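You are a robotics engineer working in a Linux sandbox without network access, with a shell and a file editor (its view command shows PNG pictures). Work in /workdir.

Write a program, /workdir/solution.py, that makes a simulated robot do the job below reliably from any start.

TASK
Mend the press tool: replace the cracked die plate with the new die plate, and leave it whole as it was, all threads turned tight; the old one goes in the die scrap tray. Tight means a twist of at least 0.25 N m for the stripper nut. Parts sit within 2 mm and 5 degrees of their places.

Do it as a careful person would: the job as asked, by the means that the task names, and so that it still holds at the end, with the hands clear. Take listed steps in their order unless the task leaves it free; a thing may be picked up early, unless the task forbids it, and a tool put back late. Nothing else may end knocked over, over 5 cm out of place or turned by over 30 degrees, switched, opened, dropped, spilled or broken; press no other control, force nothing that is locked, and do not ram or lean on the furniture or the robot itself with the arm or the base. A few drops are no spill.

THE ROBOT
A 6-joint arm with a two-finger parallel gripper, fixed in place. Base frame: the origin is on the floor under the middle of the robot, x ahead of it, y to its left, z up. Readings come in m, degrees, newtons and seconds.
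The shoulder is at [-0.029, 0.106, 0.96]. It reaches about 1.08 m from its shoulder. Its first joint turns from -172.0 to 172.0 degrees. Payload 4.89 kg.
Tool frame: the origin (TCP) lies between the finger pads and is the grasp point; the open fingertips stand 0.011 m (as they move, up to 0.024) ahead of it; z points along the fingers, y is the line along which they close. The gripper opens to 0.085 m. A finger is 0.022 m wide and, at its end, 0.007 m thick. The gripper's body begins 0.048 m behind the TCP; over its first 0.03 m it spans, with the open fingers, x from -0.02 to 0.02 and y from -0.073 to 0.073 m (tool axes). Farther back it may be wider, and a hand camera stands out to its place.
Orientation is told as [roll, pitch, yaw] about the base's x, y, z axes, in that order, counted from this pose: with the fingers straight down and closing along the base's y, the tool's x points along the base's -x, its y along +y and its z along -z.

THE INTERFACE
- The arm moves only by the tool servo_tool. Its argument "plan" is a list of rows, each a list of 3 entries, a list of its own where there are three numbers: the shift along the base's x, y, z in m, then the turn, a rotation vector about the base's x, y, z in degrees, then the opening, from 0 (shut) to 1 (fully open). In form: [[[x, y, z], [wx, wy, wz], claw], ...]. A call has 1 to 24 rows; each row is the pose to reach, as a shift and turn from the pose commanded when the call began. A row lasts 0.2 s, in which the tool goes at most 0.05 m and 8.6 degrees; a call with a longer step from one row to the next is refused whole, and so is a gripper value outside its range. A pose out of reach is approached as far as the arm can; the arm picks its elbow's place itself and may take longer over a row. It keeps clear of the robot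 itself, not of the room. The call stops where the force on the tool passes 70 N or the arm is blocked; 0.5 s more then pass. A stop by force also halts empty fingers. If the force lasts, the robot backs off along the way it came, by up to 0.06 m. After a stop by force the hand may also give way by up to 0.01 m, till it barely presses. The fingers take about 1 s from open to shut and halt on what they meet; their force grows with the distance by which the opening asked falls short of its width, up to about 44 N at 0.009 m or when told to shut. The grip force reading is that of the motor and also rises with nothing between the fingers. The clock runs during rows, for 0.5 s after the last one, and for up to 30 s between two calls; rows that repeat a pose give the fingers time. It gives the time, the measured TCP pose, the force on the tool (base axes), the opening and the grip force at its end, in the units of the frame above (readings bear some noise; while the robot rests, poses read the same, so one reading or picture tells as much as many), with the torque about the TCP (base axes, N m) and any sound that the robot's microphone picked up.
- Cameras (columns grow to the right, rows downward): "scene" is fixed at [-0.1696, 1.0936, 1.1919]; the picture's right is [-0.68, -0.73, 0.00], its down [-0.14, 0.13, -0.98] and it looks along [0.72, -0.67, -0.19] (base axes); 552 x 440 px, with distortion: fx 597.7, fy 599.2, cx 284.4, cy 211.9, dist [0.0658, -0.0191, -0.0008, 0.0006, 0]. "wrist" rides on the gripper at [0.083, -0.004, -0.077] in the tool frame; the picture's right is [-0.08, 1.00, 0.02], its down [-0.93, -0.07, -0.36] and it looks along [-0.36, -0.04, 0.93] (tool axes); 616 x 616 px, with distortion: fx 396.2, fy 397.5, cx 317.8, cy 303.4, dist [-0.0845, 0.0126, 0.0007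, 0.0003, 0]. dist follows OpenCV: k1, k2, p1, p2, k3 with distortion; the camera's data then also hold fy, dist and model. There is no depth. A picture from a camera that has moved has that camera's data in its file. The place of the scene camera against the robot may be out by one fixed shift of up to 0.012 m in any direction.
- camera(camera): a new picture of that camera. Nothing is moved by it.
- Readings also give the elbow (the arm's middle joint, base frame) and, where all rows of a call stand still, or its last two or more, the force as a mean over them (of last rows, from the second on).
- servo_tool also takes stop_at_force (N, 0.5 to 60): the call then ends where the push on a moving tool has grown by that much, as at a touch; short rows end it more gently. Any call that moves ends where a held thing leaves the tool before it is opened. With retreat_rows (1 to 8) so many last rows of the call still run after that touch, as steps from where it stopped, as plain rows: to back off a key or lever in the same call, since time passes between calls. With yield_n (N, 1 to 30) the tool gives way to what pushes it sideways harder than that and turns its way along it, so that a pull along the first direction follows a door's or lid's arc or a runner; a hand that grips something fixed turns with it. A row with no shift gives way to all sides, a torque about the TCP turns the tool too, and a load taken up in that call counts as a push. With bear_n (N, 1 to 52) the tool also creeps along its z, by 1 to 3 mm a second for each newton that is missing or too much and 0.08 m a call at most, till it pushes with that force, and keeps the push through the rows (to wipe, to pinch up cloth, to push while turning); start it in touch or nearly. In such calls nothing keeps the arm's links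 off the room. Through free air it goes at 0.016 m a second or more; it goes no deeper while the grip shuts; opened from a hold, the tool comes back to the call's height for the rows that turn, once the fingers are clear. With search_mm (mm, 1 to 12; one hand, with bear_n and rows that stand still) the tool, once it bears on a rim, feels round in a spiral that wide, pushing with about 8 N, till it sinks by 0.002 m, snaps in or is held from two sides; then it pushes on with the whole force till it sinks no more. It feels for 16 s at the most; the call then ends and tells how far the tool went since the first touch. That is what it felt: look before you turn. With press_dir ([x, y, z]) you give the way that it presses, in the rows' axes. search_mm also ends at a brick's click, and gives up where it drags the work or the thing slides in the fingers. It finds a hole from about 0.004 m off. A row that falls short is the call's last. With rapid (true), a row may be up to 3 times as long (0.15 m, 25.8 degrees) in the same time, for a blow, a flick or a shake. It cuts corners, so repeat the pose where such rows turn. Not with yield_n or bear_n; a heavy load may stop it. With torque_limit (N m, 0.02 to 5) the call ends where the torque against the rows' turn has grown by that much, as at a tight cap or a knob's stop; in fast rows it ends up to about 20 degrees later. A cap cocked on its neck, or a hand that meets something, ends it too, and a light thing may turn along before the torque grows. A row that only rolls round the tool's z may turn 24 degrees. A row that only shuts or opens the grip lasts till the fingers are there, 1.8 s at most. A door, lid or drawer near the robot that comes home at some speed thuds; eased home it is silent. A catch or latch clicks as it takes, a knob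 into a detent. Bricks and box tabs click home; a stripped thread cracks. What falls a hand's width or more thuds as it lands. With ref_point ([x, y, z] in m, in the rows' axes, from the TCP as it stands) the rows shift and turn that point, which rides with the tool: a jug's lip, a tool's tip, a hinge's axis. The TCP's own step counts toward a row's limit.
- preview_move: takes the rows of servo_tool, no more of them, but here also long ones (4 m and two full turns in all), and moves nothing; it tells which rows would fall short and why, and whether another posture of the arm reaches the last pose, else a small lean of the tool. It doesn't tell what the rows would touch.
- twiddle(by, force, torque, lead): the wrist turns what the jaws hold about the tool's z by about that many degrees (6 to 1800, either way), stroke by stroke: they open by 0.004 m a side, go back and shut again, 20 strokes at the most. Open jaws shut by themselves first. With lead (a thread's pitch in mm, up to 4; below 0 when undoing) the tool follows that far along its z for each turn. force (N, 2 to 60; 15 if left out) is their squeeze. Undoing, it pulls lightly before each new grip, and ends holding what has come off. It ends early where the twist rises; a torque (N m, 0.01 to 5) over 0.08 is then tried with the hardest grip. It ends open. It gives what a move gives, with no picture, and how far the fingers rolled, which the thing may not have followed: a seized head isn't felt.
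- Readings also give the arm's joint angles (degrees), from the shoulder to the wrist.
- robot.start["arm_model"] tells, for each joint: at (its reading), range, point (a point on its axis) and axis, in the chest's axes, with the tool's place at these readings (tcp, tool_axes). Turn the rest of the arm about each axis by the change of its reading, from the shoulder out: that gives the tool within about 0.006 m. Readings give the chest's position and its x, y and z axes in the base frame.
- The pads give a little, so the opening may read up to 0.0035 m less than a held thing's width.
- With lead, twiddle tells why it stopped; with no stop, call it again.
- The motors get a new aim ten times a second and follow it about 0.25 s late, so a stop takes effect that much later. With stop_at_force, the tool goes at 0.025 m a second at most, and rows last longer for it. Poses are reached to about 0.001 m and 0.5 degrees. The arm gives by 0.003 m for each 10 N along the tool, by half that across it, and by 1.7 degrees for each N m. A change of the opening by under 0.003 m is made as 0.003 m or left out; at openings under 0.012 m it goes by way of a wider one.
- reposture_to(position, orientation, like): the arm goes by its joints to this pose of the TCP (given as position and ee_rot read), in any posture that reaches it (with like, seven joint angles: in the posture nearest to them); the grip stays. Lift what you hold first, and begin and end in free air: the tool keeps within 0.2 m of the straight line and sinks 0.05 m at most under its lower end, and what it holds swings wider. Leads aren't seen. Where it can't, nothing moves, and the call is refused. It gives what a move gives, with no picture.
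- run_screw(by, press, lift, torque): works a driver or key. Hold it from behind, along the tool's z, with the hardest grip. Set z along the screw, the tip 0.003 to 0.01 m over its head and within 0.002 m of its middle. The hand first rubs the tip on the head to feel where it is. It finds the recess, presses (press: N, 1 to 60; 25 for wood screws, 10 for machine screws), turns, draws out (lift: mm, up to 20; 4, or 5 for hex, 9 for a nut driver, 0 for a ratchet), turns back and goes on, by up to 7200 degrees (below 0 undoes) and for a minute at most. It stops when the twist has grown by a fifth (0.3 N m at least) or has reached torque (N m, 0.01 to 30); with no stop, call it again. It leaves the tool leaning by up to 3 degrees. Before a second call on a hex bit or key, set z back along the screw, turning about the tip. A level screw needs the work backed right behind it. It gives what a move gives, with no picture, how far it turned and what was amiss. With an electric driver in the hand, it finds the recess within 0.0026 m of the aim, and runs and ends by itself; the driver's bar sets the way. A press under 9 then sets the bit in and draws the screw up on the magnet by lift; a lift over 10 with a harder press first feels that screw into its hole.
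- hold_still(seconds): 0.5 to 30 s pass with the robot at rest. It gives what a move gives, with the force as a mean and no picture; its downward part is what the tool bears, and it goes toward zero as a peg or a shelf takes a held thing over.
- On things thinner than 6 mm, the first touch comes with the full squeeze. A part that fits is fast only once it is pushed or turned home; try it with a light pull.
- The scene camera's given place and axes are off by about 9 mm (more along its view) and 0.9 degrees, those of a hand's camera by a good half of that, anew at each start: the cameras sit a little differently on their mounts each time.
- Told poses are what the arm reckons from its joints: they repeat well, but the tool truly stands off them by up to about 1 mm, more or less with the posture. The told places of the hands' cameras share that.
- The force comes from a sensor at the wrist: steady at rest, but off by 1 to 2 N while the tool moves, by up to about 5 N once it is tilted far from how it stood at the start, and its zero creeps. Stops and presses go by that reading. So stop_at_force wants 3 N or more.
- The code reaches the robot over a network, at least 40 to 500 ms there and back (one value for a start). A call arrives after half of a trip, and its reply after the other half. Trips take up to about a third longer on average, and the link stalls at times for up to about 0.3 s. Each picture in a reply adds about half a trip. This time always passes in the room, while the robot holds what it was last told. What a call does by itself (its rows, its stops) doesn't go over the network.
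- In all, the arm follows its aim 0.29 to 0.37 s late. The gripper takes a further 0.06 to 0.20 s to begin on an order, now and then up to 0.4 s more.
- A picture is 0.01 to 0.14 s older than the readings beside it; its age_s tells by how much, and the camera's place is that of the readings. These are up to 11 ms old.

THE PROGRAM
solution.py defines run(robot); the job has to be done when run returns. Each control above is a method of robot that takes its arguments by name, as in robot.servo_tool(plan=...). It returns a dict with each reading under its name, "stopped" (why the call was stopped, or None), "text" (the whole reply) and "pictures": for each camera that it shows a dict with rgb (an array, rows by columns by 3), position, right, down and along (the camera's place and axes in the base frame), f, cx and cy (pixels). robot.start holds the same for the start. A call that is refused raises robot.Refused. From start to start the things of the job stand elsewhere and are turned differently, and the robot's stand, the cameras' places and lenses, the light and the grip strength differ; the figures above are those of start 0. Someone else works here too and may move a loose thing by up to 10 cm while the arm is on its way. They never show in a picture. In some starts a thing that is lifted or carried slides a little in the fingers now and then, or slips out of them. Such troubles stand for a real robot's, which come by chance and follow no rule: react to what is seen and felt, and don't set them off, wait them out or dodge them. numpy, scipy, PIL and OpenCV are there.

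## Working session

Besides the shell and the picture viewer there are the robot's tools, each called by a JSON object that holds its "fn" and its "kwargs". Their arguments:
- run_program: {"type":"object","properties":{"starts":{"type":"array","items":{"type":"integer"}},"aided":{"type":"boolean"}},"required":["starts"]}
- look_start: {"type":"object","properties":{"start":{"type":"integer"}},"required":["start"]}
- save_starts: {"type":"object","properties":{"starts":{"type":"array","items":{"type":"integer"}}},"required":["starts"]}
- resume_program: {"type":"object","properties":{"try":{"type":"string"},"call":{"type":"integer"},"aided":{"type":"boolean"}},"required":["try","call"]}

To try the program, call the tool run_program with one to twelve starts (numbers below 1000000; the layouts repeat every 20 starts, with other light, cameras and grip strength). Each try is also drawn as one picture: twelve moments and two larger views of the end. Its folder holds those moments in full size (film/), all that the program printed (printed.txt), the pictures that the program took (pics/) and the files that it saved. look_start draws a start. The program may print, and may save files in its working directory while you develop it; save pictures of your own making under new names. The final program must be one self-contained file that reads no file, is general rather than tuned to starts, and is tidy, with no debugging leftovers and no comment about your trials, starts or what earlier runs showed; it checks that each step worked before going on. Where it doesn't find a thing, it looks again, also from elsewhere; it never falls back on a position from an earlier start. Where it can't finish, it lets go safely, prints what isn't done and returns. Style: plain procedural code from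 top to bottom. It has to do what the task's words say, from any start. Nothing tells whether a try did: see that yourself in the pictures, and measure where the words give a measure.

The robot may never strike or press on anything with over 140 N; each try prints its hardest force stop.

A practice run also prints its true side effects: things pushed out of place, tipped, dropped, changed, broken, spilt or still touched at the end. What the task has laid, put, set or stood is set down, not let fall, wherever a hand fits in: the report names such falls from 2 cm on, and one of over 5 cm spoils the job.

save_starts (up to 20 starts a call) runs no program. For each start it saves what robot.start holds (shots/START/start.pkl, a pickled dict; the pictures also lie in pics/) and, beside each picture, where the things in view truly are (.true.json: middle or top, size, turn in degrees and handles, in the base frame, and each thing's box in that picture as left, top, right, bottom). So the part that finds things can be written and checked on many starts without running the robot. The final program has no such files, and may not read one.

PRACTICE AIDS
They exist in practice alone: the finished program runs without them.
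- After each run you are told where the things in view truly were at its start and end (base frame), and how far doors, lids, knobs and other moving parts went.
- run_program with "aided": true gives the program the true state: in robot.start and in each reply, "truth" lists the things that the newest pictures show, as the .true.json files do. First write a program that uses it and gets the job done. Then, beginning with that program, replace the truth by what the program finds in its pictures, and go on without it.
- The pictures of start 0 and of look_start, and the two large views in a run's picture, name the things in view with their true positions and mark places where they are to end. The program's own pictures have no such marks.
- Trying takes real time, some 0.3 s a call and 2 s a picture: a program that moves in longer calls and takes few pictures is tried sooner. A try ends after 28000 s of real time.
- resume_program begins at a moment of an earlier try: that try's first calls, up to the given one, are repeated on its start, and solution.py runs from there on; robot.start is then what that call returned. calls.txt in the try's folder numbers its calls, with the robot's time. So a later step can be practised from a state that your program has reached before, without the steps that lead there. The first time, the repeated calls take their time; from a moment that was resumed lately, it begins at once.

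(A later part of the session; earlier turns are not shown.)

```bash
cd /workdir && wc -l src/*.py && cat src/a_*.py src/b_*.py src/c_*.py
```

```text
  107 src/a_head.py
  166 src/b_shapes.py
  135 src/c_vision.py
  114 src/d_search.py
  120 src/e_arm.py
  140 src/f_room.py
  164 src/g_find.py
  130 src/h_setup.py
  328 src/i_handle.py
  101 src/j_job.py
 1505 total
"""Mend the press tool: take it apart, swap the die plate and build it up again.

Every part is modelled as a few upright prisms. The hand camera finds a part by
fitting the edges of its model to the pictures, on the bench as well as between
the fingers. Poses are 4 x 4 matrices in the base frame. The "hand" frame has
its origin at the TCP, z up along the fingers, y along their closing line and x
pointing away from the camera.
"""
from contextlib import suppress
from copy import copy
from functools import lru_cache
from itertools import product
from types import SimpleNamespace

import cv2
import numpy as np
from scipy import ndimage
from scipy.spatial.transform import Rotation

MM = 0.001
ARM_AXIS = np.array([0.06, 0.0])    # where the first joint's axis stands
SHOULDER_HEIGHT = 0.96
FULL_OPENING = 0.085
JAW_PLAY = 0.016                    # how much wider than a part the jaws open round it
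GRID_STEP = 0.002                   # of the map of the bench
TRAY_FLOOR = 0.0035
THREAD_PITCH = 1.25                 # mm
TIGHT_TWIST = 0.36                  # N m, safely over the 0.25 that counts as tight
BENCH_GUESS = 0.75                  # a usual bench height; it only aims the first look


# ---------------------------------------------------------------- poses

def shift(x=0.0, y=0.0, z=0.0):
    pose = np.eye(4)
    pose[:3, 3] = x, y, z
    return pose


def turn(x=0.0, y=0.0, z=0.0):
    """The pose that turns by a rotation vector given in degrees."""
    pose = np.eye(4)
    pose[:3, :3] = cv2.Rodrigues(np.radians([x, y, z]))[0]
    return pose


def inverse(pose):
    return np.linalg.inv(pose)


def apply(pose, points):
    return points @ pose[:3, :3].T + pose[:3, 3]


def placed(pose, point):
    """The same orientation at another point."""
    pose = pose.copy()
    pose[:3, 3] = point
    return pose


def at_height(pose, z):
    return placed(pose, [pose[0, 3], pose[1, 3], z])


def wrap(angle, period=360.0):
    return (angle + period / 2) % period - period / 2


def tilt_of(pose):
    return np.degrees(np.arccos(np.clip(pose[2, 2], -1, 1)))


def lean_onto(direction):
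    """The rotation vector that tips the vertical onto a unit direction."""
    axis = np.array([-direction[1], direction[0], 0])
    return axis * np.degrees(np.arccos(np.clip(direction[2], -1, 1))) / max(np.linalg.norm(axis), 1e-9)


def tipped(roll, pitch):
    return turn(y=pitch) @ turn(x=roll)


def yaw_of(pose):
    """The turn about the vertical that is left once the lean is taken out."""
    return np.degrees(np.arctan2(pose[1, 0] - pose[0, 1], pose[0, 0] + pose[1, 1]))


def levelled(pose):
    """The upright pose that keeps the heading of the x or y axis, whichever lies flatter."""
    x, y = pose[:2, 0] if abs(pose[2, 0]) < abs(pose[2, 1]) else (pose[1, 1], -pose[0, 1])
    return placed(turn(z=np.degrees(np.arctan2(y, x))), pose[:3, 3])


def turn_between(start, goal):
    return Rotation.from_matrix(goal[:3, :3] @ start[:3, :3].T).as_rotvec(degrees=True)


def distance(a, b):
    return np.linalg.norm(a[:3, 3] - b[:3, 3])


def gap(a, b):
    """The level distance between two poses."""
    return np.linalg.norm(a[:2, 3] - b[:2, 3])


# ---------------------------------------------------------------- shapes

def block(length, width, corner, bottom, top, x=0, y=0, holes=()):
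    """An upright prism with rounded corners; holes are (x, y, diameter). All in mm."""
    sizes = tuple(MM * v for v in (x, y, length / 2, width / 2, corner, bottom, top))
    return sizes + (tuple((MM * hx, MM * hy, MM * d / 2) for hx, hy, d in holes),)


def rod(diameter, bottom, top, x=0, y=0, holes=()):
    return block(diameter, diameter, diameter / 2, bottom, top, x, y, holes)


def plate(width, thickness, bore):
    holes = ((0, 0, bore), (31, 0, 10.3), (-31, 0, 10.3), (17, 14, 7.5), (-17, -14, 7.5))
    return (block(96 - BEVEL, width - BEVEL, 2.7, 0, thickness, holes=holes),)


def moved(solids, x, z):
    return tuple((s[0] + x,) + s[1:5] + (s[5] + z, s[6] + z, tuple((hx + x, hy, r) for hx, hy, r in s[7]))
                 for s in solids)


# The parts at their nominal size in mm; the true scale is measured. The first solid is the main one.
BEVEL = 0.7     # bevelled edges make a face look so much smaller than the part is
STUD_TOP, PILLAR_TOP = 63, 98
SHOE = (block(203, 91.2, 2, 0, 22),
        rod(25.8, 22, 75.7, 78), rod(15.9, 75.7, 95.8, 78), rod(12.1, 97.9, 98, 78),
        rod(25.8, 22, 75.7, -78), rod(15.9, 75.7, 95.8, -78), rod(12.1, 97.9, 98, -78),
        rod(8, 22, 62.5, 31), rod(8, 22, 62.5, -31), rod(6, 22, 50, 17, 14), rod(6, 22, 50, -17, -14))
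DIE, GUIDE, STRIPPER = plate(54, 14, 15.5), plate(50, 8, 19), plate(46, 10, 16)
NUT = (rod(23.6, 7.2, 18, holes=((0, 0, 8.3),)), rod(16.5, 0, 7.2, holes=((0, 0, 8.3),)))
BOLSTER = (block(185.1, 45.3, 7.7, 4.3, 18.9, holes=((78, 0, 17.7), (-78, 0, 17.7))),
           rod(21.8, 18.9, 47), rod(13, -27, 4.3), rod(25, 0, 4.3, 78), rod(25, 0, 4.3, -78))
TRAY = (block(181, 128, 9, 0, 35), block(175, 122, 6, 34.9, 35))

# How a part can rest on a level top, from right way up to upside down, and how it may lean, as (roll, pitch).
RESTS = {"plate": [(0, 0), (0, 90), (0, -90), (0, 180), (90, 0), (-90, 0)],
         "nut": [(0, 0), (0, 90), (0, -90), (0, 180)],
         "bolster": [(0, 0), (63, 0), (-63, 0), (113, 0), (-113, 0)], "shoe": [(0, 0)], "tray": [(0, 0)]}
LEANS = {"plate": [(roll + face, pitch) for face in (0, 180) for roll, pitch in
                   ((22, 0), (42, 0), (62, 0), (0, 18), (0, 36), (0, 54), (30, 22), (-30, 22))],
         "nut": [(0, 35), (0, 65), (0, 135)],
         "bolster": [(30, 0), (90, 0), (150, 0)] + list(product(range(-150, 181, 30), (18, 36))),
         "shoe": [], "tray": []}


@lru_cache(maxsize=None)
def contour(x, y, half_x, half_y, corner, spacing):
    """Points round a rounded rectangle, with their outward normals."""
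    points, normals = [], []
    inner = np.array([half_x - corner, half_y - corner])
    centres = inner * [[1, 1], [-1, 1], [-1, -1], [1, -1], [1, 1]]
    steps = max(3, int(round(1.57 * corner / spacing)))
    for k in range(4):
        angles = (k + (np.arange(steps) + 0.5) / steps) * np.pi / 2
        arc = np.c_[np.cos(angles), np.sin(angles)]
        side = centres[k + 1] - centres[k]
        count = int(round(np.linalg.norm(side) / spacing / 1.5))
        outward = np.array([np.cos((k + 1) * np.pi / 2), np.sin((k + 1) * np.pi / 2)])
        along = np.outer((np.arange(count) + 0.5) / max(count, 1), side)
        points += [centres[k] + corner * arc, centres[k] + corner * outward + along]
        normals += [arc, np.tile(outward, (count, 1))]
    return np.vstack(points) + [x, y], np.vstack(normals)


def side_distance(solid, points):
    """How far points lie outside a prism's side wall (negative inside)."""
    q = np.abs(points[..., :2] - solid[:2]) - (np.array(solid[2:4]) - solid[4])
    return np.linalg.norm(np.maximum(q, 0), axis=-1) + np.minimum(q.max(axis=-1), 0) - solid[4]


def hidden_by(solids, eye, points):
    """Which points the solids hide from the eye."""
    hidden = np.zeros(len(points), bool)
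    rays = eye - points
    rays[np.abs(rays) < 1e-9] = 1e-9
    for solid in solids:
        x, y, half_x, half_y, _, bottom, top = solid[:7]
        if top - bottom < MM:
            continue
        a = ([x - half_x, y - half_y, bottom + 0.2 * MM] - points) / rays
        b = ([x + half_x, y + half_y, top - 0.2 * MM] - points) / rays
        enter = np.maximum(np.minimum(a, b).max(axis=1), 0)
        leave = np.minimum(np.maximum(a, b).min(axis=1), 1)
        hit = np.flatnonzero(enter < leave)
        steps = np.linspace(enter[hit], leave[hit], 7)[..., None]
        hidden[hit] |= (side_distance(solid, points[hit] + steps * rays[hit]) < -0.3 * MM).any(axis=0)
    return hidden


def edges_of(solids, eye, spacing):
    """Points and directions of the edges and outlines that the eye sees of the solids."""
    points, tangents = [], []

    def add_ring(flat, normals, z):
        points.append(np.c_[flat, np.full(len(flat), z)])
        tangents.append(np.c_[-normals[:, 1], normals[:, 0], np.zeros(len(flat))])

    for solid in solids:
        bottom, top, holes = solid[5:]
        flat, normals = contour(*solid[:5], spacing)
        facing = ((eye[:2] - flat) * normals).sum(axis=1)
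        ends = ((top, eye[2] > top), (bottom, eye[2] < bottom))
        for z, face_seen in ends if top - bottom > MM else ends[:1]:
            keep = (facing > 0) | face_seen
            add_ring(flat[keep], normals[keep], z)
            for x, y, radius in holes if face_seen else ():
                add_ring(*contour(x, y, radius, radius, radius, 0.7 * spacing), z)
        heights = np.arange(bottom + spacing / 2, top, spacing)
        for k in np.flatnonzero(facing * np.roll(facing, 1) < 0):
            share = facing[k] / (facing[k] - facing[k - 1])
            normal = normals[k] + share * (normals[k - 1] - normals[k])
            bulge = solid[4] * normal * (1 / np.linalg.norm(normal) - 1)
            graze = flat[k] + share * (flat[k - 1] - flat[k]) + bulge
            points.append(np.c_[np.tile(graze, (len(heights), 1)), heights])
            tangents.append(np.tile([0.0, 0.0, 1.0], (len(heights), 1)))
    points, tangents = np.vstack(points), np.vstack(tangents)
    seen = ~hidden_by(solids, eye, points)
    return points[seen], tangents[seen]


def tip_length(opening):
    """How far the fingertips stand ahead of the TCP."""
    return np.interp(opening, [0.024, 0.037, 0.05, 0.065, 0.075, 0.085],
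                     [0.024, 0.023, 0.021, 0.0178, 0.0148, 0.011])


def finger_solids(opening, spare=0.0):
    """The fingers with their links, in the hand frame, grown by spare mm."""
    half, tip = opening / MM / 2, tip_length(opening) / MM
    layers = ((22, 0, 8, 0, 12), (22, 0, 14, 12, 36), (39, -2, 26, 36, 44), (39, -2, 38, 44, 80))
    return tuple(block(length + 2 * spare, outer - inner + 2 * spare, 1, bottom - tip - spare, top - tip,
                       y=side * (half + (inner + outer) / 2))
                 for length, inner, outer, bottom, top in layers for side in (1, -1))


def new_part(name, kind, colour, solids, pose=None, size=1.0, seat=None):
    """seat is the part's pose on the shoe, hold its pose in the hand; a lost part has to be searched for."""
    return SimpleNamespace(name=name, kind=kind, colour=colour, solids=solids, pose=pose, size=np.ones(3) * size,
                           seat=seat, hold=None, lost=pose is None)


def frame_of(part, pose=None):
    """The map from a part's nominal model into the base frame."""
    return (part.pose if pose is None else pose) @ np.diag([*part.size, 1.0])


def corners(solid, spacing=4 * MM):
    """Points round a solid's bottom and top."""
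    flat = contour(*solid[:5], spacing)[0]
    return np.vstack([np.c_[flat, np.full(len(flat), z)] for z in solid[5:7]])


def outline(part, pose=None):
    return apply(frame_of(part, pose), np.vstack([corners(solid) for solid in part.solids]))


def middle_of(part, pose=None):
    return apply(frame_of(part, pose), np.array([0, 0, np.mean(part.solids[0][5:7])]))


def resting(part, pose, z):
    """The pose raised or lowered until the part's lowest point is at height z."""
    return shift(z=z - outline(part, pose)[:, 2].min()) @ pose


# ---------------------------------------------------------------- pictures

def camera_pose(picture):
    pose = shift(*picture["position"])
    axes = np.column_stack([picture["right"], picture["down"], picture["along"]])
    pose[:3, :3] = Rotation.from_matrix(axes).as_matrix()
    return pose


def make_view(picture, hand, mount, opening=None):
    """A picture together with its lens, the hand's pose and the camera's place on the hand."""
    image = cv2.GaussianBlur(np.asarray(picture["rgb"], np.float32), (0, 0), 0.7)
    focal = np.array([picture["f"], picture.get("fy", picture["f"])])
    return SimpleNamespace(image=image, focal=focal, centre=np.array([picture["cx"], picture["cy"]]),
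                           dist=picture.get("dist", [0] * 5), hand=hand, mount=mount, opening=opening)


def project(view, points, mount=None):
    local = apply(inverse(view.hand @ (view.mount if mount is None else mount)), points)
    depth = np.maximum(local[..., 2], 1e-3)
    x, y = local[..., 0] / depth, local[..., 1] / depth
    k1, k2, p1, p2, k3 = view.dist
    r = np.minimum(x * x + y * y, 2.2)
    radial = 1 + r * (k1 + r * (k2 + r * k3))
    x, y = np.clip(x, -9, 9), np.clip(y, -9, 9)
    bent = (x * radial + 2 * p1 * x * y + p2 * (r + 2 * x * x), y * radial + p1 * (r + 2 * y * y) + 2 * p2 * x * y)
    return np.stack(bent, axis=-1) * view.focal + view.centre


def eye_of(view):
    return (view.hand @ view.mount)[:3, 3]


def colours_at(view, pixels):
    return cv2.remap(view.image, pixels.astype(np.float32), None, cv2.INTER_LINEAR, borderMode=cv2.BORDER_REPLICATE)


def in_sight(view, points, others=(), spare=1.0):
    """Which points are in the picture and hidden neither by the fingers nor by other parts."""
    pixels = project(view, points)
    seen = ((pixels > 3) & (pixels < np.array(view.image.shape[1::-1]) - 4)).all(axis=1)
    screens = [(part.solids, frame_of(part)) for part in others]
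    if view.opening is not None:
        screens.append((finger_solids(view.opening, spare), view.hand))
    for solids, frame in screens:
        back = inverse(frame)
        seen[seen] = ~hidden_by(solids, apply(back, eye_of(view)), apply(back, points[seen]))
    return seen


def match_edges(view, part, others, reach):
    """Look for the part's edges within reach pixels of where its pose puts them."""
    frame = frame_of(part)
    eye = apply(inverse(frame), eye_of(view))
    spacing = (1.5 if part.kind == "nut" else 3) * MM
    points, tangents = edges_of(part.solids, eye, spacing)
    total = len(points)
    seen = in_sight(view, apply(frame, points), others)
    if seen.sum() < 12:
        return None
    points, tangents = points[seen], tangents[seen]
    pixels = project(view, apply(frame, points))
    along = project(view, apply(frame, points + 0.1 * MM * tangents)) - pixels
    along /= np.linalg.norm(along, axis=1, keepdims=True) + 1e-12
    normals = along[:, ::-1] * [1, -1]
    offsets = np.arange(-reach - 1.5, reach + 1.6, 0.5)
    probes = pixels[:, None] + offsets[:, None] * normals[:, None]
    left, middle, right = (colours_at(view, probes + k * along[:, None]) for k in (-1, 0, 1))
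    profile = (left + middle + right) / 3
    slope = np.linalg.norm(profile[:, 4:] - profile[:, :-4], axis=2) / 2
    askew = np.linalg.norm(right - left, axis=2)[:, 3:-3] / 2
    before, here, after = slope[:, :-2], slope[:, 1:-1], slope[:, 2:]
    peak = (here >= before) & (here > after) & (here > 2.5) & (here > 1.5 * askew)
    where = offsets[3:-3] + 0.25 * (before - after) / np.minimum(before - 2 * here + after, -1e-6)
    merit = np.where(peak, np.sqrt(here) * np.exp(-(offsets[3:-3] / reach) ** 2), 0)
    best = np.arange(len(points)), merit.argmax(axis=1)
    strength = np.where(merit[best] > 0, here[best], 0)
    offset = np.where(strength > 0, where[best], 0)
    return SimpleNamespace(view=view, points=points, normals=normals, offset=offset, share=len(points) / total,
                           targets=pixels + offset[:, None] * normals, trust=np.minimum(strength / 6, 1))


def freedom(move=(0, 0, 0), lean=(0, 0, 0), stretch=0.0, scale=0.0, camera=(0, 0, 0, 0, 0, 0)):
    """How far a fit may change the pose (mm, degrees), the size and the camera's mount."""
    return np.array([*move, *lean, stretch, stretch, stretch, scale, *camera], float)


def small_motion(values):
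    return shift(*(MM * values[:3])) @ turn(*values[3:6])


def fit(views, part, free, others=(), reaches=(8, 5, 3, 2, 2), axes=shift()):
    """Move the part along and about the axes until its edges lie on those of the pictures; returns how well."""
    pivot = placed(axes, middle_of(part))
    rest, size, mount = inverse(pivot) @ part.pose, part.size, views[0].mount
    active = np.flatnonzero(free)

    def unpack(weights):
        values = np.zeros(len(free))
        values[active] = weights * free[active]
        return (pivot @ small_motion(values) @ rest, size * (1 + values[6:9] + values[9]),
                mount @ small_motion(values[10:]))

    def errors(weights, matches):
        new_pose, new_size, new_mount = unpack(weights)
        return np.concatenate([((project(m.view, apply(new_pose, m.points * new_size), new_mount) - m.targets)
                                * m.normals).sum(axis=1) for m in matches])

    weights = np.zeros(len(active))
    for reach in reaches:
        matches = [m for m in (match_edges(view, part, others, reach) for view in views) if m]
        if not matches:
            return 0.0
        trust = np.concatenate([m.trust for m in matches])
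        error = errors(weights, matches)
        slopes = np.column_stack([(errors(weights + d, matches) - error) / 1e-3 for d in 1e-3 * np.eye(len(active))])
        step = np.zeros(len(active))
        for width in (1.0, 0.6, 0.4, 0.25, 0.25):
            weighted = slopes.T * trust / (1 + ((error + slopes @ step) / (width * reach)) ** 2) ** 2 / reach
            step = -np.linalg.solve(weighted @ slopes + np.eye(len(active)), weighted @ error + weights)
        weights += step
        part.pose, part.size, new_mount = unpack(weights)
        for view in views:
            view.mount = new_mount
    return agreement(views, part, others)


def agreement(views, part, others=()):
    """The share of the part's edges that the pictures show at their places; 0 if too few are in sight."""
    matches = [m for m in (match_edges(view, part, others, 2.5) for view in views) if m]
    if not matches or max(m.share for m in matches) < (0.18 if part.kind in ("shoe", "tray") else 0.45):
        return 0.0
    return float(np.concatenate([m.trust * ramp(np.abs(m.offset), 2.2, 1.0) for m in matches]).mean())
```

```bash
cd /workdir && cat src/d_*.py src/e_*.py
```

```text
# ---------------------------------------------------------------- searching

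def ramp(values, low, high):
    return np.clip((values - low) / (high - low), 0, 1)


def tint(colours, name):
    """How well colours answer to a name, from 0 to 1."""
    red, green, blue = np.moveaxis(colours + 4, -1, 0)
    if name == "red":
        return ramp(red / green, 1.45, 1.75)
    if name == "green":
        return ramp(green / red, 0.98, 1.1) * ramp(green / blue, 0.9, 1.0)
    if name == "yellow":
        return ramp(green / blue, 1.7, 2.6) * ramp(red / green, 2.3, 1.9)
    if name == "black":
        return ramp(colours.max(axis=-1), 150, 110)
    bluish = ramp(blue / red, 1.5, 1.9)
    return bluish if name == "blue" else 1 - bluish


def level_grid(centre, half, step, z):
    ticks = np.arange(-half, half, step)
    x, y = np.meshgrid(centre[0] + ticks, centre[1] + ticks, indexing="ij")
    return np.stack([x, y, np.full_like(x, z)], axis=-1)


def top_view(view, grid):
    """The picture laid onto a level grid: colours, edge strength, edge direction and where it is valid."""
    colours = colours_at(view, project(view, grid))
    valid = in_sight(view, grid.reshape(-1, 3), spare=3).reshape(grid.shape[:2])
    dx, dy = (cv2.Sobel(colours, cv2.CV_32F, *order, scale=1 / 8) for order in ((0, 1), (1, 0)))
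    tensor = ((dx + 1j * dy) ** 2).sum(axis=2)
    return colours, np.sqrt(np.abs(tensor)), np.angle(tensor) / 2, valid


def template(view, part, pose, z, step):
    """Where the part's edges and its plain face fall on a grid at height z: rows of (layer, i, j)."""
    eye, frame, solid = eye_of(view), frame_of(part, pose), part.solids[0]

    def cast(points):
        points = apply(frame, points)
        return (eye + (points - eye) * (z - eye[2]) / (points[:, 2:] - eye[2]) - pose[:3, 3])[:, :2] / step

    local_eye = apply(inverse(frame), eye)
    if abs(pose[2, 2]) > 0.6:
        top = solid[6] if pose[2, 2] > 0 else solid[5]
        points, tangents = edges_of(part.solids[:1], np.array([0, 0, 9 * pose[2, 2]]), 3 * step)
        face = contour(0, 0, 0.82 * solid[2], 0.75 * solid[3], 0.7 * solid[4], 6 * step)[0]
        face = np.c_[face, np.full(len(face), top)]
    else:
        points, tangents = edges_of(part.solids, local_eye, 3 * step)
        face = 0.7 * points[::4] + 0.3 * points.mean(axis=0)
    spots = cast(points)
    along = cast(points + MM * tangents) - spots
    layers = np.round(np.arctan2(along[:, 0], -along[:, 1]) / (np.pi / 8)) % 8
    return np.round(np.c_[layers, spots]).astype(int), np.round(np.c_[np.full(len(face), 8), cast(face)]).astype(int)


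def likely_poses(view, part, poses, half):
    """Slide the part, in each of the poses, up to half metres over the picture; the best matches first."""
    radius = np.hypot(*part.solids[0][2:4])
    step, rim, usual = max(radius / 27, MM), 55, poses[len(poses) // 2]
    centre, z = usual[:3, 3], apply(frame_of(part, usual), corners(part.solids[0]))[:, 2].max()
    grid = level_grid(centre, half + rim * step, step, z)
    colours, strength, direction, valid = top_view(view, grid)
    edges = ramp(strength, 2, 10)
    layers = [edges * np.maximum(np.cos(2 * direction - k * np.pi / 4), 0) ** 2 for k in range(8)]
    layers = [cv2.GaussianBlur(cv2.dilate(layer, np.ones((3, 3))), (0, 0), 0.8) for layer in layers]
    layers.append(tint(colours, part.colour) * (1 - ramp(strength, 6, 30) / 2))
    layers = np.where(valid, layers, 0.3).astype(np.float32)
    size = len(grid) - 2 * rim

    def mean_of(probes):
        total = np.zeros((size, size), np.float32)
        for layer, i, j in np.clip(probes, -rim, rim) + [0, rim, rim]:
            total += layers[layer, i:i + size, j:j + size]
        return total / len(probes)

    found = []
    for pose in poses:
        edge_probes, face_probes = template(view, part, pose, z, step)
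        score = mean_of(edge_probes) * mean_of(face_probes)
        for _ in range(5):
            i, j = np.unravel_index(score.argmax(), score.shape)
            if score[i, j] < 0.3:
                break
            found.append((score[i, j], shift(*(grid[i + rim, j + rim] - centre)[:2]) @ pose))
            score[max(i - 15, 0):i + 15, max(j - 15, 0):j + 15] = 0
    best = []
    for _, pose in sorted(found, key=lambda entry: -entry[0])[:200]:
        if sum(gap(pose, better) < 8 * step for better in best) < 2:
            best.append(pose)
    return best


def spot_press(view):
    """Roughly where a distant picture shows the press: a red bar on yellow posts over blue and green."""
    marks = {"red": [(x, 0, 90) for x in (-85, -60, -30, 30, 60, 85)],
             "yellow": [(x, 0, z) for x in (-78, 78) for z in (35, 50)],
             "blue": [(x, y, 52) for x in (-40, 0, 40) for y in (-20, 20)],
             "green": [(x, y, 15) for x in (-90, -30, 30, 90) for y in (-38, 38)]}
    grid = level_grid(ARM_AXIS, 1.0, 0.01, BENCH_GUESS)
    found = []
    for yaw in range(0, 180, 15):
        score = 1.0
        for colour, points in marks.items():
            shares = [tint(colours_at(view, project(view, grid + offset)), colour)
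                      for offset in apply(turn(z=yaw), MM * np.array(points))]
            score = score * (np.mean(shares, axis=0) + 0.1)
        found.append((score.max(), grid.reshape(-1, 3)[score.argmax()]))
    return max(found, key=lambda entry: entry[0])[1]


# ---------------------------------------------------------------- the arm

class Mishap(Exception):
    """A step went wrong and can be tried again."""


class Stuck(Exception):
    """The job cannot go on."""


def hand_of(cell):
    pose = shift(*cell.reading["position"])
    pose[:3, :3] = Rotation.from_euler("xyz", cell.reading["ee_rot"], degrees=True).as_matrix()
    return pose


def bearing(point):
    x, y = point[:2] - ARM_AXIS
    return np.degrees(np.arctan2(y, x))


def posture(hand):
    """The arm's swing, the hand's heading against it, and where the wrist is from the shoulder."""
    wrist = apply(hand, np.array([0, 0, 0.242]))
    swing = bearing(wrist) - np.degrees(np.arcsin(0.134 / max(np.linalg.norm(wrist[:2] - ARM_AXIS), 0.134)))
    sideways = turn(z=swing)[:3, 1]
    link = np.cross(sideways, hand[:3, 2])
    link /= max(np.linalg.norm(link), 1e-6)
    heading = np.degrees(np.arctan2(-link @ hand[:3, 1], link @ hand[:3, 0]))
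    return swing, heading, wrist - 0.1 * link - 0.134 * sideways - [*ARM_AXIS, SHOULDER_HEIGHT]


def strain(hand):
    """How awkward a pose is for the arm; it cannot take those over 1."""
    if tilt_of(hand) > 62:
        return 9
    _, heading, wrist = posture(hand)
    too_low = wrist[2] + SHOULDER_HEIGHT < hand[2, 3] + 0.09
    return abs(heading) / 165 + 9 * (too_low or np.linalg.norm(wrist) > 0.807)


def within_reach(hand):
    """The pose, drawn toward the robot as far as needed."""
    inward = -0.005 * turn(z=bearing(hand[:3, 3]))[:3, 0]
    while np.linalg.norm(posture(hand)[2]) > 0.8:
        hand = shift(*inward) @ hand
    return hand


def line(start, goal, step, angle=7.0):
    """Poses from start to goal; the hand turns the way that its last joint allows."""
    ends = []
    for pose in (start, goal):
        joints = sum(posture(pose)[:2])
        ends.append(np.r_[pose[:3, 3], lean_onto(pose[:3, 2]), joints + wrap(yaw_of(pose) - joints)])
    change = ends[1] - ends[0]
    count = int(max(np.linalg.norm(change[:3]) / step, np.linalg.norm(change[3:]) / angle)) + 1
    return [shift(*v[:3]) @ turn(*v[3:6]) @ turn(z=v[6]) for v in np.linspace(*ends, count + 1)[1:]]


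def note(cell, reading):
    """Keep a reply of the robot; returns why the call stopped, if it did."""
    cell.reading, cell.view = reading, None
    stopped = reading["stopped"] or ""
    if "left the tool" in stopped:
        if cell.load:
            cell.load.pose = hand_of(cell) @ cell.load.hold
        cell.load = None
        raise Mishap("it slipped out of the fingers")
    return stopped


def servo(cell, poses, **options):
    here = hand_of(cell)
    plan = [[(pose[:3, 3] - here[:3, 3]).tolist(), turn_between(here, pose).tolist(), cell.claw] for pose in poses]
    return note(cell, cell.robot.servo_tool(plan=plan, **options))


def move(cell, goals, step=0.035, **options):
    """Go through the goals in straight lines; returns whether a touch that was asked for ended it."""
    poses = [hand_of(cell)]
    for goal in goals:
        poses += line(poses[-1], goal, step)
    for first in range(1, len(poses), 22):
        chunk = poses[first:first + 22]
        stopped = servo(cell, chunk + chunk[-1:], **options)
        if stopped and options:
            return True
        if stopped or distance(hand_of(cell), chunk[-1]) > 0.008:
            raise Mishap(stopped or "the arm fell short")
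    return False


def align(cell, goal):
    """Go to the pose and take out what is left over."""
    for _ in range(3):
        if distance(hand_of(cell), goal) > 0.3 * MM or np.linalg.norm(turn_between(hand_of(cell), goal)) > 0.35:
            move(cell, [goal], 0.01)


def feel(cell, goal, force=5, step=0.005):
    """Go slowly toward the goal; returns whether something was in the way."""
    return move(cell, [goal], step, stop_at_force=force)


def set_jaws(cell, opening):
    cell.claw = float(min(opening / FULL_OPENING, 1))
    servo(cell, [hand_of(cell)] * 2)


def look(cell):
    if cell.view is None:
        picture = cell.robot.camera(camera="wrist")["pictures"]["wrist"]
        hand = camera_pose(picture) @ inverse(cell.told_mount)
        cell.view = make_view(picture, hand, cell.mount, cell.reading["opening"])
    if cell.load:
        cell.load.pose = cell.view.hand @ cell.load.hold
    return cell.view
```

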